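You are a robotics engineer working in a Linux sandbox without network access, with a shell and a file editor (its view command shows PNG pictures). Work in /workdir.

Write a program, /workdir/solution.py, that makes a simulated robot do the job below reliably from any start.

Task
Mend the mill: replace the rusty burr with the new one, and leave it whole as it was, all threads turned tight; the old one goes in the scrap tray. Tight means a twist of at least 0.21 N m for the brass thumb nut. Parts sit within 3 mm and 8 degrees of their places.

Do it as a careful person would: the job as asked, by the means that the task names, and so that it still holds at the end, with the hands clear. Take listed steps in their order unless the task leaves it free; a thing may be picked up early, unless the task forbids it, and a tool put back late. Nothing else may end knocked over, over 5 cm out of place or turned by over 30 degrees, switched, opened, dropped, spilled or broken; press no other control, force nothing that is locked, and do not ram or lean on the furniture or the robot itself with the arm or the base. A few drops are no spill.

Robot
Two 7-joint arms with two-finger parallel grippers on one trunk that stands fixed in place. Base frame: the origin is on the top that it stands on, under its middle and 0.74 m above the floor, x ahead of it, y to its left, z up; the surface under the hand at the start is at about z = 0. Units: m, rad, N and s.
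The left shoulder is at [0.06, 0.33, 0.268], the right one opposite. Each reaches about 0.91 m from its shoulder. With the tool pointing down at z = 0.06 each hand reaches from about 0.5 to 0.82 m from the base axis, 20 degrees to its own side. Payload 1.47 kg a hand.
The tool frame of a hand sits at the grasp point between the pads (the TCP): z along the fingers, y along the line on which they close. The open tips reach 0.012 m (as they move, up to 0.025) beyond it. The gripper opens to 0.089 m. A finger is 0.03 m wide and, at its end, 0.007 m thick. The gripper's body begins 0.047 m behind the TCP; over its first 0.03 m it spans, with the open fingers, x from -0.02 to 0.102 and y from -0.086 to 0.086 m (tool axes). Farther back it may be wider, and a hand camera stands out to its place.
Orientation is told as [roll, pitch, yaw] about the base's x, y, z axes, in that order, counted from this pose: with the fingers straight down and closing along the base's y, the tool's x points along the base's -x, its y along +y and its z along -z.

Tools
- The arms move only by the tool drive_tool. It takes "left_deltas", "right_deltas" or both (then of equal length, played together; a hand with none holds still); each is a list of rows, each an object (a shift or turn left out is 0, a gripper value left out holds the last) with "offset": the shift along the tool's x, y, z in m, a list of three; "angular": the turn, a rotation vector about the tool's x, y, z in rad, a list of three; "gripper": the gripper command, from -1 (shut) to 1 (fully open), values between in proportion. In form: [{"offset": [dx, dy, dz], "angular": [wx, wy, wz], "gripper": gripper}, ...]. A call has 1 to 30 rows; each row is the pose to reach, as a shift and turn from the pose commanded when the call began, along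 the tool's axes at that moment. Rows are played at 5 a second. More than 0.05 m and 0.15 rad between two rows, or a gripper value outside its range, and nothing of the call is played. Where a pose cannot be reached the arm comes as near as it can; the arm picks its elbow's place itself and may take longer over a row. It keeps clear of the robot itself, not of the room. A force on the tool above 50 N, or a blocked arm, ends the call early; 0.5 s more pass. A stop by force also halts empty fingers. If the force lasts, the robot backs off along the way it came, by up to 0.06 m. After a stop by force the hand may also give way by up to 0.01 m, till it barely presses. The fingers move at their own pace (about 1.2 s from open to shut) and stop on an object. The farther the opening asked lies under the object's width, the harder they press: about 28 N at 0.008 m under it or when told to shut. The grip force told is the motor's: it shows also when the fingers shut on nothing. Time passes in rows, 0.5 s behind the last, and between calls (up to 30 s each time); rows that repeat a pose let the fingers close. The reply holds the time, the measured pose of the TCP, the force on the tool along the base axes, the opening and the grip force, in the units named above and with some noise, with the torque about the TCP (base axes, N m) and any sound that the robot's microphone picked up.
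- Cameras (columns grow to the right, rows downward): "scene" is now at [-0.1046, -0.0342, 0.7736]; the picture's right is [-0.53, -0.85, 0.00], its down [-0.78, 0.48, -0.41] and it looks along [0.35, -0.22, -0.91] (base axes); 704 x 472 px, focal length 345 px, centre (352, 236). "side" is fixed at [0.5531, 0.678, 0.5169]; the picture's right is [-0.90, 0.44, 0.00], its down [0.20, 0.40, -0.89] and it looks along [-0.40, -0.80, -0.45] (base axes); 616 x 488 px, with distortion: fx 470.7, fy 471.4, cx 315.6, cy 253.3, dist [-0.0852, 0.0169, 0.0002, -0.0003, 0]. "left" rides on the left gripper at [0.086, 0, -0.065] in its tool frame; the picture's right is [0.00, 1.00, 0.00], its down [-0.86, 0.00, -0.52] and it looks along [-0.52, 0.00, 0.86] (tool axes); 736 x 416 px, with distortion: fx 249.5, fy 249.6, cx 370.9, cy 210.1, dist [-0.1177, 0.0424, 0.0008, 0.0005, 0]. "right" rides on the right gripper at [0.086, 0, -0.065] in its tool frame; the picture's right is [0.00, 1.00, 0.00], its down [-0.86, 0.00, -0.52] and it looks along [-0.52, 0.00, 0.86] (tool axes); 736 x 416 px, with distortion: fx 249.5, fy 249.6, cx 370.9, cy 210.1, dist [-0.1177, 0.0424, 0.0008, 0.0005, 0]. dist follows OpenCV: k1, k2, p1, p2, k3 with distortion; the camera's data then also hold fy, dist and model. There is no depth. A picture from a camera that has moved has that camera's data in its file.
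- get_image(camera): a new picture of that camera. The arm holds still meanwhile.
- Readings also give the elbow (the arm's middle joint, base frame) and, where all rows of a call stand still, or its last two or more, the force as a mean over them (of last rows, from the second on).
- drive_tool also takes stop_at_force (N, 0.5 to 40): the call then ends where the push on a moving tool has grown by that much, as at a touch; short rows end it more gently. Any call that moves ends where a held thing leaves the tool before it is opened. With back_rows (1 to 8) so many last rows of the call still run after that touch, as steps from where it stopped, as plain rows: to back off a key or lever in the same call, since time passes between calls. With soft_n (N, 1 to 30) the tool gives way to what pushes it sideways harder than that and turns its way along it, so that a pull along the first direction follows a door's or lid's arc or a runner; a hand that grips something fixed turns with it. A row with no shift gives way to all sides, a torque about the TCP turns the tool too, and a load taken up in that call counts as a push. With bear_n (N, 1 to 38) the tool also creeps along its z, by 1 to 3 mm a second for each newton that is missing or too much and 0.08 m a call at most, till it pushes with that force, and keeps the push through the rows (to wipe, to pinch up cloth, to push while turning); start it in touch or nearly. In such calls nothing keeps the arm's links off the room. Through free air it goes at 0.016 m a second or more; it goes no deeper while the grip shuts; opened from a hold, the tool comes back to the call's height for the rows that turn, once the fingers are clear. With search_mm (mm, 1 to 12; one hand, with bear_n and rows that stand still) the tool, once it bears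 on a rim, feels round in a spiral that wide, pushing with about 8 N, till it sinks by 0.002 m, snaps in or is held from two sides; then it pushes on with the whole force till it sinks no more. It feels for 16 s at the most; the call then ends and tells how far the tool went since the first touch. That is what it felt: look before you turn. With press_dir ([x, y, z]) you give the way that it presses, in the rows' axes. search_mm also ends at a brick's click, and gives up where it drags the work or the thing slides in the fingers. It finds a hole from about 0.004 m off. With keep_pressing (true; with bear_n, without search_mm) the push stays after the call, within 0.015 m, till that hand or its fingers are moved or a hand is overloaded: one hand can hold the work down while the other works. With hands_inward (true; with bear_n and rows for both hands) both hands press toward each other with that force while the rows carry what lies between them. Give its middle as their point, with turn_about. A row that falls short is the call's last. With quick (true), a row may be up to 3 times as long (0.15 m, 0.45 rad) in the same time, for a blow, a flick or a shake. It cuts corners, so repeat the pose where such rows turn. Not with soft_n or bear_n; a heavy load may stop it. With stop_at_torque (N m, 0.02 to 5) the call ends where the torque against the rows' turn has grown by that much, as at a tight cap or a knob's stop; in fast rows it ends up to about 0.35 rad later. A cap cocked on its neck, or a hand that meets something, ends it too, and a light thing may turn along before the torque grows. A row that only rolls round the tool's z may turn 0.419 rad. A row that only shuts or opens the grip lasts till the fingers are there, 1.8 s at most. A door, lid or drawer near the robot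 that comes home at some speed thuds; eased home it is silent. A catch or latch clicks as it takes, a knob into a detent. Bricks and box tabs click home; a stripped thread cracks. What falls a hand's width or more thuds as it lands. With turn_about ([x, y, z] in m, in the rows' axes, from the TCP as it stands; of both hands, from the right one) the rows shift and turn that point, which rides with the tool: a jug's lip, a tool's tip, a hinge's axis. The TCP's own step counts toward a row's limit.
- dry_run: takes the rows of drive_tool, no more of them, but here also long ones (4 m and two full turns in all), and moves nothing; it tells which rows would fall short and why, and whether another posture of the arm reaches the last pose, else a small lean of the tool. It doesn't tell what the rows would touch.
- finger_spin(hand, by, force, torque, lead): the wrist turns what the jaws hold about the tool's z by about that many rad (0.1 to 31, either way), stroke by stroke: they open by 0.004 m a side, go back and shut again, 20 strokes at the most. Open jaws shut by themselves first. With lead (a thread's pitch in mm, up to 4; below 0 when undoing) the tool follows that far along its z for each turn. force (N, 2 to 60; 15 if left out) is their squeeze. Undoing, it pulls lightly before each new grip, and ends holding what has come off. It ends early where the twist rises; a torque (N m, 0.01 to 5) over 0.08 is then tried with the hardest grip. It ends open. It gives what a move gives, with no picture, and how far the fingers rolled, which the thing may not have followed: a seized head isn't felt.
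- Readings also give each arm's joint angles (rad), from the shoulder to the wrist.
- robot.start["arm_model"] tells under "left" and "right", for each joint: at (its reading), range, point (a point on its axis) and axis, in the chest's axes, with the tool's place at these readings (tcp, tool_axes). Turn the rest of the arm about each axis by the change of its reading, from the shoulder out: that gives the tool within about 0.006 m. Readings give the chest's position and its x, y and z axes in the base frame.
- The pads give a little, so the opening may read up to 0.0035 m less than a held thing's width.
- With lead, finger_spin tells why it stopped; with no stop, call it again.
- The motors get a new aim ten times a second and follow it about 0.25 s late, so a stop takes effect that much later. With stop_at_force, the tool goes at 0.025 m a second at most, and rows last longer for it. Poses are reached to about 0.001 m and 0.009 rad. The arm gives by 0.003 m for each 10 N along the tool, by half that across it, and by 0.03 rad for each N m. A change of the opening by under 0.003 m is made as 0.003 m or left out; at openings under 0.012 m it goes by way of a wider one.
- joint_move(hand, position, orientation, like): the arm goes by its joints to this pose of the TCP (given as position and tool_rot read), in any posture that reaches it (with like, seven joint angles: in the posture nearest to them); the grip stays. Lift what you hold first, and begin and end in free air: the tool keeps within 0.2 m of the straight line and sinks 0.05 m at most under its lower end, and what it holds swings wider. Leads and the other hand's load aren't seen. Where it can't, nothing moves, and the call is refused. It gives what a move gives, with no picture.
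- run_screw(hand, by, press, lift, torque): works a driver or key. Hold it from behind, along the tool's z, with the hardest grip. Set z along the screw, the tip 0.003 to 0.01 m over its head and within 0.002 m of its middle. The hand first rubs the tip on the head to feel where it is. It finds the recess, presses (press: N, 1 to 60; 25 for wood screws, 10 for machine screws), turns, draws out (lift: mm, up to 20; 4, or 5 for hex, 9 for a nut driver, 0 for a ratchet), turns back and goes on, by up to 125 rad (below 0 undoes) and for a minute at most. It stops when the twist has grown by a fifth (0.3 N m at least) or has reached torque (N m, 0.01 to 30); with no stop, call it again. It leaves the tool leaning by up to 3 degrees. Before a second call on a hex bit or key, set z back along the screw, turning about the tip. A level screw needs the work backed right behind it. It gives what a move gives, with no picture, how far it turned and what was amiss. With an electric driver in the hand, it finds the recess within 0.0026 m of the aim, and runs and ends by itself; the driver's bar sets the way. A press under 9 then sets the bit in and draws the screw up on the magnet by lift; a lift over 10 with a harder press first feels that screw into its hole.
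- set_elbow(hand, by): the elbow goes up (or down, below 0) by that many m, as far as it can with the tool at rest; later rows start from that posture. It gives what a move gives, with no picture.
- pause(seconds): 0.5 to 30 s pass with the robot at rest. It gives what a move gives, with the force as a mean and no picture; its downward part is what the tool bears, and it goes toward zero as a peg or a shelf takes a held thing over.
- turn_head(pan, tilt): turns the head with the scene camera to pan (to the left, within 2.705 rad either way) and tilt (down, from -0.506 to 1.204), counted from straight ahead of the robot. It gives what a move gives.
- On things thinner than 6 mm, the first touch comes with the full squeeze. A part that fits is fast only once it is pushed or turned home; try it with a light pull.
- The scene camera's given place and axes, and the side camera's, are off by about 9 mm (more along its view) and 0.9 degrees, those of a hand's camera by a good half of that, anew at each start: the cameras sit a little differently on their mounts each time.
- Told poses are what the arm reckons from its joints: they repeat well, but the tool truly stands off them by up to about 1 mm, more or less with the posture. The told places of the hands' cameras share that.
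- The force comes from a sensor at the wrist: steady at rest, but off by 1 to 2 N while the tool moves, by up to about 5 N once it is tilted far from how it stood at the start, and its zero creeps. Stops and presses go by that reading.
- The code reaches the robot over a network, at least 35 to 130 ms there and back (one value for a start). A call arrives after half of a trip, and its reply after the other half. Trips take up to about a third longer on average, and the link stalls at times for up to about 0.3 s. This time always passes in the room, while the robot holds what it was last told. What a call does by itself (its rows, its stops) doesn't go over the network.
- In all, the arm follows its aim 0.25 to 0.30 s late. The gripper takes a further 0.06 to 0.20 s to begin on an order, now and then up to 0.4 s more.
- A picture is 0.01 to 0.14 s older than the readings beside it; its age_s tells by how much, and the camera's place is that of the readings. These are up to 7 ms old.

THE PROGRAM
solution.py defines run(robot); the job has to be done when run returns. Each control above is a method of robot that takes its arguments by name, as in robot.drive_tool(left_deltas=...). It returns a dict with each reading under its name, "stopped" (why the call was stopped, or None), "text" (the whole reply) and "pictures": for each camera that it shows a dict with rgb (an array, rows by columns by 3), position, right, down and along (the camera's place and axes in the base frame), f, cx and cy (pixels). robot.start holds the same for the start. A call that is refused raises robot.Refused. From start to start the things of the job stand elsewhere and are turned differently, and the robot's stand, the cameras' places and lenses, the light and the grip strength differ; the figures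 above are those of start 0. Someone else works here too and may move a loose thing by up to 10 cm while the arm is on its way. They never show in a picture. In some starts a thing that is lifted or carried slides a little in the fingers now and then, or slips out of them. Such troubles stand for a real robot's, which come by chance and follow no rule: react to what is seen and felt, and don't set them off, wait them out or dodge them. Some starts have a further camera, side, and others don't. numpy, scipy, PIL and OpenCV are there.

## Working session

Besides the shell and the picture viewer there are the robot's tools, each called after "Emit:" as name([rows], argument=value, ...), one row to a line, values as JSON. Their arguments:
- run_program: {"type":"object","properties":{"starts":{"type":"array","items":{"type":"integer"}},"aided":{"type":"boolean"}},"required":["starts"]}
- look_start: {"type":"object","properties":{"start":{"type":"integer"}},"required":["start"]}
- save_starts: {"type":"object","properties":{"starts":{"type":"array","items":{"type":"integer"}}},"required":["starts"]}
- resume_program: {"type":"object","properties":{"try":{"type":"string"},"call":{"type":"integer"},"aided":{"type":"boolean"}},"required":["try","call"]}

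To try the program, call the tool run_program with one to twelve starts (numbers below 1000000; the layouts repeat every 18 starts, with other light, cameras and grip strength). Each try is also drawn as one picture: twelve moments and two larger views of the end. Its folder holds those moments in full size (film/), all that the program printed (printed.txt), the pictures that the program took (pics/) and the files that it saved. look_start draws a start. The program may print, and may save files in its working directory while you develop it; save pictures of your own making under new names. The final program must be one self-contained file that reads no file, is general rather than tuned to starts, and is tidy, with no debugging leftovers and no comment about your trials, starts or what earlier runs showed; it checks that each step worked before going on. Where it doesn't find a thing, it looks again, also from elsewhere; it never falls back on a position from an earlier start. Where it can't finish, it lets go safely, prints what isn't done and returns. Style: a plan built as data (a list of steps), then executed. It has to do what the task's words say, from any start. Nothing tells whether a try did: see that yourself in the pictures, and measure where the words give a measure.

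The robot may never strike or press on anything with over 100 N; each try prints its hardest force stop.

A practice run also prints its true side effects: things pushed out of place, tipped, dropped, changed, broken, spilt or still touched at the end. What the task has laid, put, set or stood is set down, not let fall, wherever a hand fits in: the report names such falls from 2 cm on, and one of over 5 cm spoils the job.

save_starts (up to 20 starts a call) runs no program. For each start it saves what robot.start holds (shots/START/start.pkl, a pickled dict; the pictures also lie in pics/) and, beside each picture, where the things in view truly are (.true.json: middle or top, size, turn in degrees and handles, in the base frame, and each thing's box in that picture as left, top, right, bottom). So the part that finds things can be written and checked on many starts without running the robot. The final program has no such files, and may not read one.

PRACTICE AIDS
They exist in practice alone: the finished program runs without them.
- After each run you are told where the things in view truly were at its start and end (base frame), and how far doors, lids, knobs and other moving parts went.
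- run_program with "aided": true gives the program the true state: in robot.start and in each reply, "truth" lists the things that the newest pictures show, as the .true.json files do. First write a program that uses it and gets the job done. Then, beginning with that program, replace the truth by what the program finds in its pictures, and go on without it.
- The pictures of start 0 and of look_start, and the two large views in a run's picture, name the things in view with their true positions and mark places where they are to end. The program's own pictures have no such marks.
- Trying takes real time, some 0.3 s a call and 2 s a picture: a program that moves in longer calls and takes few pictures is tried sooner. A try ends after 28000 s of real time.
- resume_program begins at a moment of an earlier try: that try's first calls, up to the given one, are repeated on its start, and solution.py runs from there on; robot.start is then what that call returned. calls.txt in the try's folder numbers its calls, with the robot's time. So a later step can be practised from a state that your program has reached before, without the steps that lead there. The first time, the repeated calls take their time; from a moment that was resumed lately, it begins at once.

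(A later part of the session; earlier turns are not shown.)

```bash
cd /workdir; cat dev/e14.py; echo ------; cat dev/hooks.py; echo ------; cat dev/inject.py; echo -----; cat dev/cases.json; cat dev/mk.sh; ls runs | tail -15; grep -n "" runs/031_start243/log.txt | sed -n 1,120p | cut -c1-170
```

```text
# resume experiment: rebuilds the job from a saved state and goes on with the plan
import os
RESUME = {208: ('026_start208', 'lay_aside', 3, CRANK, (0.269, -0.117, 0)), 224: ('026_start224', 'start_nut', 7, NUT, (0.27, 0.07, 0))}
def run(robot):
    robot = Spy(robot); folder, step, first, lost, near = RESUME[int(os.getcwd().split('start')[-1])]
    d = pickle.load(open(f'/workdir/runs/{folder}/state_{step}.pkl', 'rb')); job = Job(robot); BY = {t.name: t for t in TN}
    job.camera.mount = Pose(*d['mount']); job.camera.table = d['table']; sc = job.scene
    sc.where = {BY[k]: Pose(*v) for k, v in d['where'].items()}; sc.table.rooms = d['rooms']; sc.wall = 0.72
    sc.table.seen[:] = 3; sc.table.votes[:] = 3 * (d['rooms'].ravel() > 0)
    if lost is CRANK: sc.where[CRANK] = Pose((0.269, -0.117, 0.140), turn(math.radians(-121) * UP) @ turn([math.radians(99), 0, 0])); sc.forget(CRANK); job.find(CRANK)
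    try:
        for _, action, *things in PLAN[first:]:
            if not job.attempt(action, *things): _print('FAILED', action.__name__); break
    except Exception: log(traceback.format_exc()); _print('EXC', traceback.format_exc()[-300:])
------


# ================= development hooks (not part of the final program) =================
import pickle, sys, time, traceback
LOG = open('log.txt', 'w'); TRUTH = {}; STATE = dict(n=0, clock=0.0, last=None, fresh={}); _print = print
TN = {NUT: 'brass thumb nut', CRANK: 'mill crank', OLD_BURR: 'rusty burr', NEW_BURR: 'new burr', MILL: 'coffee mill', TRAY: 'scrap tray'}
MID = {NUT: (0, 0, 0.0085), CRANK: (0.038, 0, 0.021), OLD_BURR: (0, 0, 0.0285), NEW_BURR: (0, 0, 0.0285), MILL: (0, 0, 0.083), TRAY: (0, 0, 0.0125)}
def log(*a): _print(f"[{STATE['clock']:.0f}]", *a, file=LOG, flush=True)
def print(*a): log('!!', *a); _print(f"[{STATE['clock']:.0f}]", str(a[0])[:90])
def fm(v, k=1, n=0): return '(' + ','.join(f'{x * k:.{n}f}' for x in v) + ')'
def says(th, ps):
    t = STATE['fresh'].get(TN[th]); s = f'{th.name} {fm(ps.p, 1000)} y{math.degrees(ps.yaw):.0f} t{math.degrees(ps.tilt):.0f}'
    if t: s += ' err' + fm(np.r_[(ps.to_world(MID[th]) - t['centre']) * 1000, math.degrees(wrap(ps.yaw - math.radians(t['yaw']), th.period)) if th.period else 0, math.degrees(ps.tilt) - t['tilt']], 1, 1)
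    return s
class Spy:
    def __init__(s, robot): s.r = robot; s.start = robot.start; s.Refused = robot.Refused; STATE['last'] = robot.start; s.calls = 0
    def __getattr__(s, name):
        def call(**kw):
            s.calls += 1
            r = getattr(s.r, name)(**kw)
            if name == 'get_image':
                STATE['n'] += 1; STATE['fresh'] = {t['name']: t for t in r.get('truth') or []}; tag = sys._getframe(2).f_code.co_name
                pickle.dump(dict(pic=r['pictures']['right'], last={k: v for k, v in STATE['last'].items() if k != 'pictures'}, truth=r.get('truth')), open(f"x_{STATE['n']:03d}_{tag}.pkl", 'wb'))
                log(f"  #{s.calls} pic {STATE['n']} {tag}")
            elif name == 'dry_run':
                if 'every row' not in r['text']: log(f'  #{s.calls} dry', r['text'][:170].replace('\n', ' '))
            else:
                STATE['last'] = r; STATE['clock'] = r['clock']; rows = kw.get('right_deltas') or []
                f = sys._getframe(1)
                while f.f_code.co_name in ('drive', 'follow', 'glide'): f = f.f_back
                c = to_polar(Pose(r['right_position'], Rotation.from_euler('xyz', r['right_tool_rot']).as_matrix() @ FINGERS_DOWN))
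                log(f"  #{s.calls} {f.f_code.co_name}/{len(rows)} p{fm(r['right_position'], 1000, 1)} tw{c[3]:.2f} ln{fm(c[4:], 1, 2)} F{fm(r['right_force'], 1, 1)} Tz{r['right_torque'][2]} w{r['right_width'] * 1000:.1f} q3={r['right_joint angles'][2]:.1f}", str(r['stopped'] or '').replace('stopped in row', 'S').replace(' (right hand)', '')[:60])
            return r
        return call
def spied(name):
    f = globals()[name]
    def g(views, thing, *a, **k):
        t0 = time.process_time(); pose, credit = f(views, thing, *a, **k); log(f'    {name}', says(thing, pose), f'credit {credit:.2f} {time.process_time() - t0:.1f}s'); return pose, credit
    globals()[name] = g
spied('track'); spied('recognise')
_attempt = Job.attempt
def attempt(self, action, *things):
    log('==', action.__name__, *[t.name for t in things]); ok = _attempt(self, action, *things)
    if action is Job.survey and ok: log('   ', says(MILL, self.scene.where[MILL]), fm(self.camera.mount.p, 1000, 1))
    pickle.dump(dict(mount=self.camera.mount and (self.camera.mount.p, self.camera.mount.R), table=self.camera.table, where={t.name: (p.p, p.R) for t, p in self.scene.where.items()}, rooms=self.scene.table and self.scene.table.rooms), open(f"state_{action.__name__}.pkl", 'wb'))
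    return ok
Job.attempt = attempt
_run = run
def run(robot):
    import os; log(os.getcwd(), os.getpid())
    try: _run(Spy(robot))
    except Exception: log(traceback.format_exc()); _print('EXC', traceback.format_exc()[-300:])
    _print(f"t={STATE['clock']:.0f} pics={STATE['n']} cpu={time.process_time():.0f} mem={__import__('resource').getrusage(0).ru_maxrss >> 10}")
------


# ================= injected accidents (development only) =================
import os, json
START = int(os.getcwd().split('start')[-1]); CASES = json.load(open('/workdir/dev/cases.json')); CASE = CASES.get(str(START))
BYN = dict(nut=NUT, crank=CRANK, old=OLD_BURR, new=NEW_BURR); COUNT = {}
def lean_to(job, thing, spot, angle, axis_local, height):
    """tool poses holding the thing turned by angle about a level axis, lowest corner at height over spot"""
    scene, arm = job.scene, job.arm; out = []
    for tw in np.arange(-7, 8) * 0.37:
        part = plumb(*spot, tw) @ scene.in_hand
        part = standing(*part.p, part.yaw)
        part = part.turned(angle * (part.R @ axis_local))
        part = part.shifted((spot - part.to_world(thing.shape.middle)) * (1, 1, 0))
        part = part.raised(spot[2] + height - part.to_world(thing.shape.corners)[:, 2].min())
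        tool = part @ scene.in_hand.inverse()
        tool = tool.raised(max(0, 0.006 - scene.hand(tool, 0.06)[:, 2].min()))
        out.append((strain(tool) + scene.crowding(tool, 0.06, scene.bodies()) + 0.4 * max(0, tool.R[:, 2] @ level(bearing(spot - SHOULDER))), tool))
    return [t for _, t in cheapest(out)]
def drop(job):
    arm = job.arm; arm.set_jaws(0.07); job.robot.pause(seconds=1.0); arm.touch(arm.aim.raised(0.05), 15, 0.01)
def regrasp(job, thing, lean, across_x=False):
    """takes a standing thing with the tool leaning"""
    scene, arm = job.scene, job.arm; pose = scene.where[thing]; grip = thing.grips[1 if across_x else 0]; opts = []
    for line in scene.closings(grip, pose):
        for sg in (1, -1):
            z = turn(sg * lean * line) @ -UP
            tool = Pose(pose.to_world(grip.middle), np.column_stack([np.cross(line, z), line, z])).advanced(grip.bite - tip_reach(grip.width))
            more, tool = scene.eased(tool, grip, scene.bodies())
            if thing is CRANK and not across_x and z @ pose.R[:, 0] < 0: continue
            opts.append((more + strain(tool) + scene.crowding(tool, 0.05, scene.bodies(thing)), tool))
    tools = [t for _, t in cheapest(opts)]; tool = tools[job.first_in_reach(tools)]
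    arm.set_jaws(grip.width + JAW_PLAY); job.go(approach(tool)[0]); arm.touch(approach(tool)[1], 6, 0.005); arm.touch(tool, 6, 0.005); arm.set_jaws(0); job.take(thing); arm.touch(arm.aim.raised(0.03), 12, 0.005)
def accident(job, thing, kind, args):
    scene, arm = job.scene, job.arm; log('** accident', thing.name, kind, args); home = arm.aim
    if kind == 'turned':     # angle, with a leaning regrasp first
        angle, pre = args[:2]; side = len(args) > 2
        if pre or side:
            job.set_down(scene.free_spots(arm.tool.p)); regrasp(job, thing, pre, side)
        axis = scene.in_hand.R.T @ np.array([0, 1.0, 0]); axis = unit(axis * (1, 1, 0))
        opts = []
        for sg in (1, -1):
            ts = lean_to(job, thing, scene.free_spots(arm.tool.p)[0], sg * angle, axis, 0.004); opts += [(t.R[2, 2] + 0.02 * k, t) for k, t in enumerate(ts)]
        tools = [t for _, t in cheapest(opts)]; tool = tools[job.first_in_reach(tools)]
        job.go(tool.raised(0.03)); arm.touch(tool, 5, 0.005); drop(job); job.straighten(); job.go(plumb(*tool.p[:2], 0.15, 0))
    elif kind == 'at':       # frame, x, y, height of the foot, lean
        frame, x, y, z, lean = args
        spot = (scene.where[dict(mill=MILL, tray=TRAY)[frame]].to_world((x, y, 0)) if frame != 'base' else np.array([x, y, 0]))
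        tools = lean_to(job, thing, spot, lean, np.array([0, 1.0, 0]), z); tool = tools[job.first_in_reach(tools)]
        job.go(tool.raised(0.02)); arm.touch(tool, 5, 0.005); drop(job)
        if frame == 'base': job.straighten(); job.go(plumb(*home.p[:2], max(0.25, home.p[2]), 0))
    elif kind == 'here':     # height, lean
        z, lean = args; spot = scene.free_spots(arm.tool.p)[0]
        tools = lean_to(job, thing, spot, lean, np.array([0, 1.0, 0]), z); tool = tools[job.first_in_reach(tools)]
        job.go(tool); drop(job)
    raise Setback('(injected) the part slipped in the fingers')
_pick = Job.pick
def pick(self, thing, goal=None):
    _pick(self, thing, goal)
    COUNT[thing] = COUNT.get(thing, 0) + 1
    for case in CASE or []:
        if BYN[case[0]] is thing and case[1] == COUNT[thing]: accident(self, thing, case[2], case[3:])
Job.pick = pick
-----
{"254": [["old", 1, "at", "mill", 0.0, 0.0, 0.14, 0.0]], "253": [["old", 1, "at", "mill", 0.02, 0.012, 0.17, 0.0]], "233": [["old", 1, "at", "mill", 0.0, 0.0, 0.14, 0.0]], "236": [["old", 1, "at", "mill", -0.018, 0.012, 0.17, 0.0]]}#!/bin/bash
cd /workdir; cat src/[a-f]_*.py "$@" > solution.py; python3 -m pyflakes solution.py 2>/dev/null | head; python3 -c "import ast;ast.parse(open('solution.py').read())"; wc -l solution.py
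030_start248
030_start249
030_start250
030_start251
030_start252
030_start253
030_start254
031_start233
031_start235
031_start236
031_start239
031_start243
031_start247
031_start253
031_start254
1:[0] /workdir/runs/031_start243 9564
2:[0] == park_left_arm
3:[5]   #1 swing/0 p(371.5,-415.1,324.4) tw-2.87 ln(0.00,0.01) F(0.0,0.0,-0.4) Tz0.0 w88.8 q3=0.4 
4:[5] == survey
5:[6]   #2 line/2 p(371.6,-415.1,380.2) tw-2.87 ln(0.00,0.00) F(0.1,-0.1,-0.2) Tz0.0 w88.8 q3=0.4 
6:[11]   #3 go/23 p(371.8,-415.3,380.2) tw0.00 ln(0.00,-0.00) F(-0.2,0.1,0.2) Tz0.01 w88.8 q3=-0.0 
7:[12]   #4 straighten/0 p(371.9,-415.0,380.4) tw-0.00 ln(0.00,0.00) F(0.1,0.0,0.0) Tz0.0 w88.8 q3=-0.0 
8:[14]   #6 views_from/5 p(399.9,-249.6,380.1) tw-0.20 ln(-0.00,-0.00) F(0.0,-0.2,0.0) Tz0.0 w88.8 q3=0.2 
9:[14]   #7 pic 1 views_from
10:[16]   #9 views_from/7 p(359.4,-500.2,379.7) tw0.00 ln(0.00,0.00) F(-0.1,-0.1,0.1) Tz0.0 w88.8 q3=-0.1 
11:[16]   #10 pic 2 views_from
12:[20]   #12 views_from/18 p(359.6,50.0,379.9) tw-0.60 ln(-0.00,-0.00) F(-0.1,0.1,0.1) Tz0.0 w88.8 q3=0.6 
13:[20]   #13 pic 3 views_from
14:[24]   #14 set_jaws/1 p(359.6,49.9,379.8) tw-0.60 ln(-0.00,-0.00) F(-0.1,0.1,0.0) Tz0.01 w49.9 q3=0.6 
15:[28]   #15 swing/17 p(225.7,-246.9,309.8) tw2.00 ln(0.00,-0.00) F(0.1,0.0,0.3) Tz0.0 w49.9 q3=-0.1 
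16:[28]   #16 pic 4 survey
17:[32]   #17 swing/15 p(218.2,-239.6,240.0) tw-0.00 ln(-0.00,0.00) F(0.1,0.2,0.1) Tz0.01 w49.9 q3=0.4 
18:[32]   #18 pic 5 survey
19:[36]   #19 swing/16 p(217.8,-237.2,204.7) tw-2.00 ln(0.00,0.00) F(-0.2,-0.1,0.0) Tz0.01 w49.9 q3=0.6 
20:[36]   #20 pic 6 survey
21:[36]     recognise scrap tray (329,-445,0) y84 t0 err(-1.3,-2.9,-0.5,-0.3,0.0) credit 0.68 0.9s
22:[36]     recognise new burr (182,-438,1) y1 t1 err(-2.4,-1.1,0.8,-0.4,1.1) credit 0.65 4.4s
23:[36]     mill (218,-237,0) y-61 t0 err(-1.3,-0.5,0.0,-0.8,0.0) (85.0,1.5,-70.3)
24:[36] == lay_aside thumb nut
25:[57]   #22 set_jaws/1 p(217.8,-237.2,204.7) tw-2.00 ln(0.00,0.00) F(0.0,0.1,0.1) Tz0.01 w46.8 q3=0.6 
26:[61]   #23 go/19 p(217.6,-237.1,300.7) tw0.24 ln(0.00,0.00) F(0.0,0.2,-0.4) Tz0.0 w46.8 q3=0.1 
27:[61]   #24 pic 7 confirm
28:[61]     track mill (218,-237,0) y-61 t0 err(-1.3,-0.9,0.0,-0.6,0.0) credit 0.68 0.2s
29:[61]     track thumb nut (218,-237,154) y-65 t0 err(-1.4,-0.8,0.1,0.0,0.0) credit 0.68 0.0s
30:[66]   #25 touch/16 p(217.5,-236.5,220.5) tw0.24 ln(0.00,0.00) F(0.0,0.0,0.3) Tz0.01 w46.8 q3=0.1 
31:[66]   #26 pic 8 confirm
32:[66]     track mill (218,-236,0) y-61 t0 err(-0.9,-0.2,0.0,-0.6,0.0) credit 0.67 0.2s
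33:[66]     track thumb nut (218,-236,154) y-65 t0 err(-1.1,-0.1,0.4,0.0,0.0) credit 0.76 0.0s
34:[68]   #27 touch/9 p(218.2,-236.6,181.1) tw0.24 ln(0.00,0.00) F(0.2,-0.2,0.2) Tz0.01 w46.8 q3=0.1 
35:[70]   #28 set_jaws/1 p(218.2,-236.7,181.1) tw0.24 ln(0.00,0.00) F(0.1,-0.3,0.2) Tz0.01 w28.8 q3=0.1 
36:[71]   #29 is_caught/5 p(218.2,-236.7,181.1) tw0.24 ln(0.00,0.00) F(2.4,1.7,-4.9) Tz-0.05 w28.8 q3=0.1 
37:[73]   #30 set_jaws/1 p(218.2,-236.7,181.1) tw0.24 ln(0.00,-0.00) F(0.3,0.1,0.1) Tz0.01 w40.3 q3=0.1 
38:[75]   #31 roll/8 p(217.4,-236.5,182.7) tw-2.71 ln(-0.00,0.00) F(-0.1,0.1,0.2) Tz0.0 w40.3 q3=0.7 
39:[76]   #32 line/1 p(217.4,-236.9,183.4) tw-2.71 ln(0.00,0.00) F(0.1,-0.1,0.1) Tz0.0 w40.3 q3=0.7 
40:[77]   #33 set_jaws/1 p(217.0,-236.7,183.4) tw-2.72 ln(0.00,-0.00) F(-1.9,1.3,0.4) Tz0.0 w30.0 q3=0.7 
41:[80]   #34 roll/10 p(217.2,-236.9,183.3) tw-2.51 ln(0.00,-0.00) F(1.0,-0.1,0.4) Tz-0.06 w30.0 q3=0.7 
42:[84]   #35 roll/13 p(217.9,-237.4,184.8) tw2.70 ln(-0.01,-0.00) F(1.6,-2.0,2.5) Tz-0.04 w29.5 q3=-0.4 
43:[85]   #36 is_caught/5 p(217.9,-237.1,184.8) tw2.70 ln(-0.00,0.00) F(5.4,-2.7,-4.7) Tz0.01 w29.5 q3=-0.4 
44:[87]   #37 set_jaws/1 p(218.0,-237.3,184.7) tw2.70 ln(-0.00,0.00) F(-0.1,0.2,0.3) Tz0.0 w40.1 q3=-0.4 
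45:[90]   #38 roll/14 p(217.0,-236.3,187.3) tw-2.72 ln(-0.00,-0.00) F(-0.2,0.0,0.1) Tz0.0 w40.1 q3=0.7 
46:[91]   #39 line/1 p(217.6,-236.7,181.8) tw-2.73 ln(0.00,0.00) F(0.1,-0.1,0.3) Tz0.01 w40.1 q3=0.7 
47:[92]   #40 set_jaws/1 p(217.1,-236.3,181.8) tw-2.73 ln(0.00,0.00) F(-2.2,1.3,0.4) Tz0.01 w28.8 q3=0.7 
48:[97]   #41 roll/14 p(218.2,-237.3,182.7) tw2.68 ln(0.00,0.00) F(0.7,0.0,1.1) Tz0.03 w28.8 q3=-0.4 
49:[98]   #42 is_caught/5 p(218.2,-237.2,182.7) tw2.68 ln(0.00,0.00) F(3.4,-0.9,-4.4) Tz0.03 w28.8 q3=-0.4 
50:[100]   #43 set_jaws/1 p(218.2,-237.2,182.7) tw2.68 ln(0.00,0.00) F(0.0,0.0,-0.1) Tz0.01 w40.1 q3=-0.4 
51:[104]   #44 roll/14 p(217.8,-236.3,185.5) tw-2.71 ln(0.00,-0.00) F(-0.4,0.2,-0.3) Tz0.0 w40.1 q3=0.7 
52:[104]   #45 line/1 p(217.5,-237.3,182.8) tw-2.70 ln(0.00,-0.00) F(0.0,0.0,0.1) Tz0.0 w40.1 q3=0.7 
53:[106]   #46 set_jaws/1 p(216.9,-236.8,182.9) tw-2.71 ln(0.00,-0.00) F(-2.7,1.9,0.6) Tz0.02 w29.5 q3=0.7 
54:[110]   #47 roll/14 p(217.8,-237.2,183.7) tw2.69 ln(0.00,0.00) F(0.0,-0.9,0.4) Tz0.0 w29.5 q3=-0.4 
55:[111]   #48 is_caught/5 p(217.8,-237.2,183.7) tw2.69 ln(0.00,0.00) F(2.0,0.7,-5.5) Tz0.04 w29.5 q3=-0.4 
56:[113]   #49 set_jaws/1 p(217.8,-237.2,183.6) tw2.69 ln(0.00,0.00) F(0.0,0.0,0.1) Tz0.0 w39.6 q3=-0.4 
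57:[116]   #50 roll/14 p(217.7,-236.7,185.7) tw-2.71 ln(-0.00,-0.00) F(0.1,0.3,0.4) Tz0.0 w39.6 q3=0.7 
58:[117]   #51 line/1 p(217.7,-236.6,184.3) tw-2.70 ln(-0.00,0.00) F(0.0,0.1,0.2) Tz0.0 w39.6 q3=0.7 
59:[118]   #52 set_jaws/1 p(216.9,-236.0,184.6) tw-2.70 ln(0.00,0.00) F(-2.2,1.3,0.6) Tz0.01 w30.0 q3=0.7 
60:[123]   #53 roll/14 p(218.2,-237.0,185.2) tw2.71 ln(-0.00,-0.00) F(2.6,-2.2,0.2) Tz-0.03 w30.0 q3=-0.4 
61:[125]   #54 is_caught/5 p(218.1,-237.0,185.2) tw2.71 ln(-0.00,-0.00) F(5.1,-0.7,-4.9) Tz-0.01 w30.0 q3=-0.4 
62:[126]   #55 set_jaws/1 p(218.2,-237.1,185.2) tw2.71 ln(-0.00,-0.00) F(0.4,0.0,0.2) Tz0.0 w40.1 q3=-0.4 
63:[130]   #56 roll/14 p(218.2,-236.3,187.4) tw-2.71 ln(-0.00,-0.00) F(-0.4,-0.1,0.3) Tz0.01 w40.1 q3=0.7 
64:[130]   #57 line/1 p(217.4,-237.1,185.0) tw-2.72 ln(-0.00,0.00) F(0.1,0.1,0.0) Tz0.0 w40.1 q3=0.7 
65:[132]   #58 set_jaws/1 p(216.7,-236.8,184.6) tw-2.73 ln(0.01,-0.00) F(-2.4,1.6,0.3) Tz0.0 w29.3 q3=0.7 
66:[136]   #59 roll/14 p(217.5,-237.2,186.3) tw2.68 ln(-0.00,0.00) F(2.6,-1.5,0.2) Tz-0.03 w29.3 q3=-0.4 
67:[137]   #60 is_caught/5 p(217.5,-237.2,186.3) tw2.69 ln(-0.00,0.00) F(2.3,1.1,-4.8) Tz0.02 w29.3 q3=-0.4 
68:[139]   #61 set_jaws/1 p(217.5,-237.2,186.4) tw2.68 ln(-0.00,0.00) F(0.1,0.1,0.1) Tz0.0 w40.3 q3=-0.4 
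69:[142]   #62 roll/14 p(217.5,-236.6,187.8) tw-2.71 ln(0.00,0.00) F(0.0,0.3,-0.3) Tz0.0 w40.3 q3=0.7 
70:[143]   #63 line/1 p(217.5,-236.4,188.0) tw-2.71 ln(0.00,-0.00) F(-0.1,0.3,0.2) Tz0.0 w40.3 q3=0.7 
71:[144]   #64 set_jaws/1 p(217.0,-236.3,187.9) tw-2.72 ln(0.01,-0.01) F(-2.3,1.2,0.3) Tz0.02 w29.5 q3=0.7 
72:[149]   #65 roll/14 p(218.2,-237.2,189.2) tw2.70 ln(-0.00,-0.00) F(1.5,-3.2,0.8) Tz-0.03 w29.3 q3=-0.4 
73:[150]   #66 is_caught/5 p(218.0,-236.9,189.3) tw2.70 ln(-0.00,0.00) F(2.8,-3.6,-5.1) Tz0.01 w29.3 q3=-0.4 
74:[152]   #67 set_jaws/1 p(218.1,-237.2,189.2) tw2.70 ln(-0.00,-0.00) F(-0.1,0.0,0.2) Tz0.0 w39.6 q3=-0.4 
75:[156]   #68 roll/14 p(218.0,-236.1,191.6) tw-2.72 ln(0.00,-0.00) F(0.4,-0.4,0.3) Tz0.0 w39.6 q3=0.7 
76:[156]   #69 line/1 p(217.7,-236.8,187.2) tw-2.72 ln(0.00,-0.00) F(0.1,-0.1,0.0) Tz0.0 w39.6 q3=0.7 
77:[158]   #70 set_jaws/1 p(217.3,-236.2,187.3) tw-2.73 ln(0.00,-0.00) F(-2.4,1.5,0.6) Tz0.01 w30.0 q3=0.7 
78:[162]   #71 roll/14 p(218.2,-237.1,188.1) tw2.68 ln(0.00,-0.01) F(2.4,-3.2,0.5) Tz-0.03 w30.0 q3=-0.4 
79:[163]   #72 is_caught/5 p(218.0,-237.1,188.1) tw2.69 ln(0.00,-0.01) F(5.3,-1.1,-4.5) Tz-0.02 w30.0 q3=-0.4 
80:[165]   #73 set_jaws/1 p(218.2,-237.0,188.1) tw2.69 ln(0.00,-0.01) F(-0.1,0.0,0.2) Tz0.01 w40.1 q3=-0.4 
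81:[168]   #74 roll/14 p(217.5,-236.5,191.0) tw-2.71 ln(0.00,-0.00) F(0.1,0.1,0.1) Tz0.01 w40.1 q3=0.7 
82:[169]   #75 line/1 p(217.3,-236.3,188.3) tw-2.72 ln(-0.00,0.00) F(0.0,0.0,0.1) Tz0.0 w40.1 q3=0.7 
83:[171]   #76 set_jaws/1 p(217.0,-236.0,188.3) tw-2.72 ln(0.00,0.00) F(-1.8,1.1,0.3) Tz-0.01 w29.5 q3=0.7 
84:[177]   #77 roll/27 p(217.9,-236.8,188.9) tw2.69 ln(0.00,0.00) F(0.5,-0.7,0.1) Tz0.01 w29.5 q3=-0.4 
85:[178]   #78 is_caught/5 p(217.6,-236.8,197.5) tw2.69 ln(0.00,0.00) F(0.0,-0.1,-0.6) Tz0.0 w29.5 q3=-0.4 
86:[180]   #79 touch/4 p(217.6,-236.3,217.5) tw2.69 ln(0.00,0.00) F(0.0,0.1,-0.9) Tz0.0 w29.5 q3=-0.4 
87:[180]   #80 pic 9 set_down
88:[180]     track thumb nut (217,-237,191) y-66 t1 err(-0.5,-1.9,0.9,0.0,0.7) credit 0.88 0.1s
89:[180]     track thumb nut (218,-237,191) y-64 t0 err(0.0,-1.8,0.5,0.0,0.0) credit 0.88 0.0s
90:[187]   #82 go/23 p(325.8,-475.7,91.4) tw0.90 ln(-0.00,0.00) F(0.1,-0.3,-0.6) Tz0.0 w29.5 q3=-0.6 
91:[190]   #83 go/12 p(248.5,-640.3,50.8) tw0.01 ln(-0.00,0.00) F(0.0,-0.2,-0.6) Tz0.01 w29.3 q3=-0.8 
92:[192]   #84 touch/14 p(248.6,-639.8,25.9) tw0.01 ln(-0.00,0.00) F(-0.5,-0.1,0.4) Tz0.01 w29.3 q3=-0.7 S 11: the force on the tool changed by as much as was asked;
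93:[194]   #85 set_jaws/1 p(248.6,-639.7,25.9) tw0.01 ln(-0.00,0.00) F(-0.1,-0.1,0.1) Tz0.01 w47.3 q3=-0.7 
94:[196]   #86 release/7 p(248.6,-639.8,146.4) tw0.00 ln(-0.00,-0.00) F(0.0,0.1,0.3) Tz0.0 w47.3 q3=-0.7 
95:[196]   #87 pic 10 confirm
96:[196]     track thumb nut (248,-640,0) y39 t0 err(-0.1,0.3,-0.4,0.0,0.0) credit 0.74 0.1s
97:[196] == lay_aside crank
98:[198]   #89 set_jaws/1 p(248.9,-639.9,146.4) tw0.00 ln(-0.00,0.00) F(0.1,0.1,0.1) Tz0.0 w51.1 q3=-0.7 
99:[203]   #90 go/23 p(243.3,-251.8,280.7) tw1.42 ln(-0.00,-0.01) F(0.2,-0.2,-0.2) Tz0.0 w51.1 q3=-0.2 
100:[204]   #91 go/2 p(219.3,-236.1,286.6) tw1.54 ln(-0.00,-0.01) F(-0.3,0.1,0.0) Tz0.0 w51.1 q3=-0.2 
101:[204]   #92 pic 11 confirm
102:[204]     track mill (218,-236,0) y-61 t0 err(-1.3,-0.3,0.0,-0.6,0.0) credit 0.63 0.2s
103:[204]     track crank (218,-236,141) y-60 t6 err(-1.8,0.3,-0.1,-0.5,-0.2) credit 0.69 0.1s
104:[208]   #93 touch/16 p(219.5,-236.9,206.2) tw1.56 ln(-0.00,-0.00) F(-0.1,-0.2,0.1) Tz0.01 w51.1 q3=-0.2 
105:[208]   #94 pic 12 confirm
106:[208]     track mill (218,-237,0) y-60 t0 err(-1.0,-1.2,0.0,-0.4,0.0) credit 0.65 0.2s
107:[208]     track crank (217,-236,142) y-60 t6 err(-1.8,0.2,1.0,-0.2,0.2) credit 0.58 0.1s
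108:[211]   #95 touch/9 p(219.6,-236.6,166.4) tw1.56 ln(-0.00,-0.00) F(0.0,-0.2,0.1) Tz0.0 w51.1 q3=-0.2 
109:[212]   #96 set_jaws/1 p(219.3,-236.7,166.2) tw1.55 ln(0.00,-0.00) F(-1.0,-0.3,0.1) Tz0.01 w33.1 q3=-0.2 
110:[214]   #97 touch/8 p(219.0,-236.3,201.9) tw1.55 ln(0.00,-0.00) F(0.1,0.1,-1.1) Tz0.0 w33.1 q3=-0.2 
111:[214]   #98 pic 13 set_down
112:[214]     track crank (219,-237,175) y-61 t5 err(-0.9,-0.9,-1.1,0.2,-0.7) credit 0.47 0.2s
113:[218]   #100 go/12 p(198.3,22.7,51.4) tw1.37 ln(-0.09,0.02) F(0.1,0.1,-0.9) Tz0.0 w33.1 q3=0.1 
114:[221]   #101 touch/14 p(197.8,23.6,24.7) tw1.38 ln(-0.09,0.02) F(-0.1,0.0,0.3) Tz-0.01 w33.1 q3=0.1 S 12: the force on the tool changed by as much as was asked;
115:[223]   #102 set_jaws/1 p(197.2,22.7,24.8) tw1.37 ln(-0.09,0.02) F(0.1,-0.1,-0.1) Tz0.0 w50.9 q3=0.1 
116:[225]   #103 release/8 p(191.5,27.2,144.7) tw1.36 ln(-0.09,0.02) F(0.3,0.0,0.2) Tz0.0 w50.9 q3=0.1 
117:[225]   #104 pic 14 confirm
118:[225]     track crank (199,23,0) y-33 t0 err(-1.3,0.4,0.1,0.1,0.0) credit 0.78 0.2s
119:[225] == scrap rusty burr
120:[226]   #106 set_jaws/1 p(191.8,27.2,144.2) tw1.36 ln(-0.09,0.02) F(-0.2,-0.1,-0.1) Tz0.0 w40.8 q3=0.1 
```

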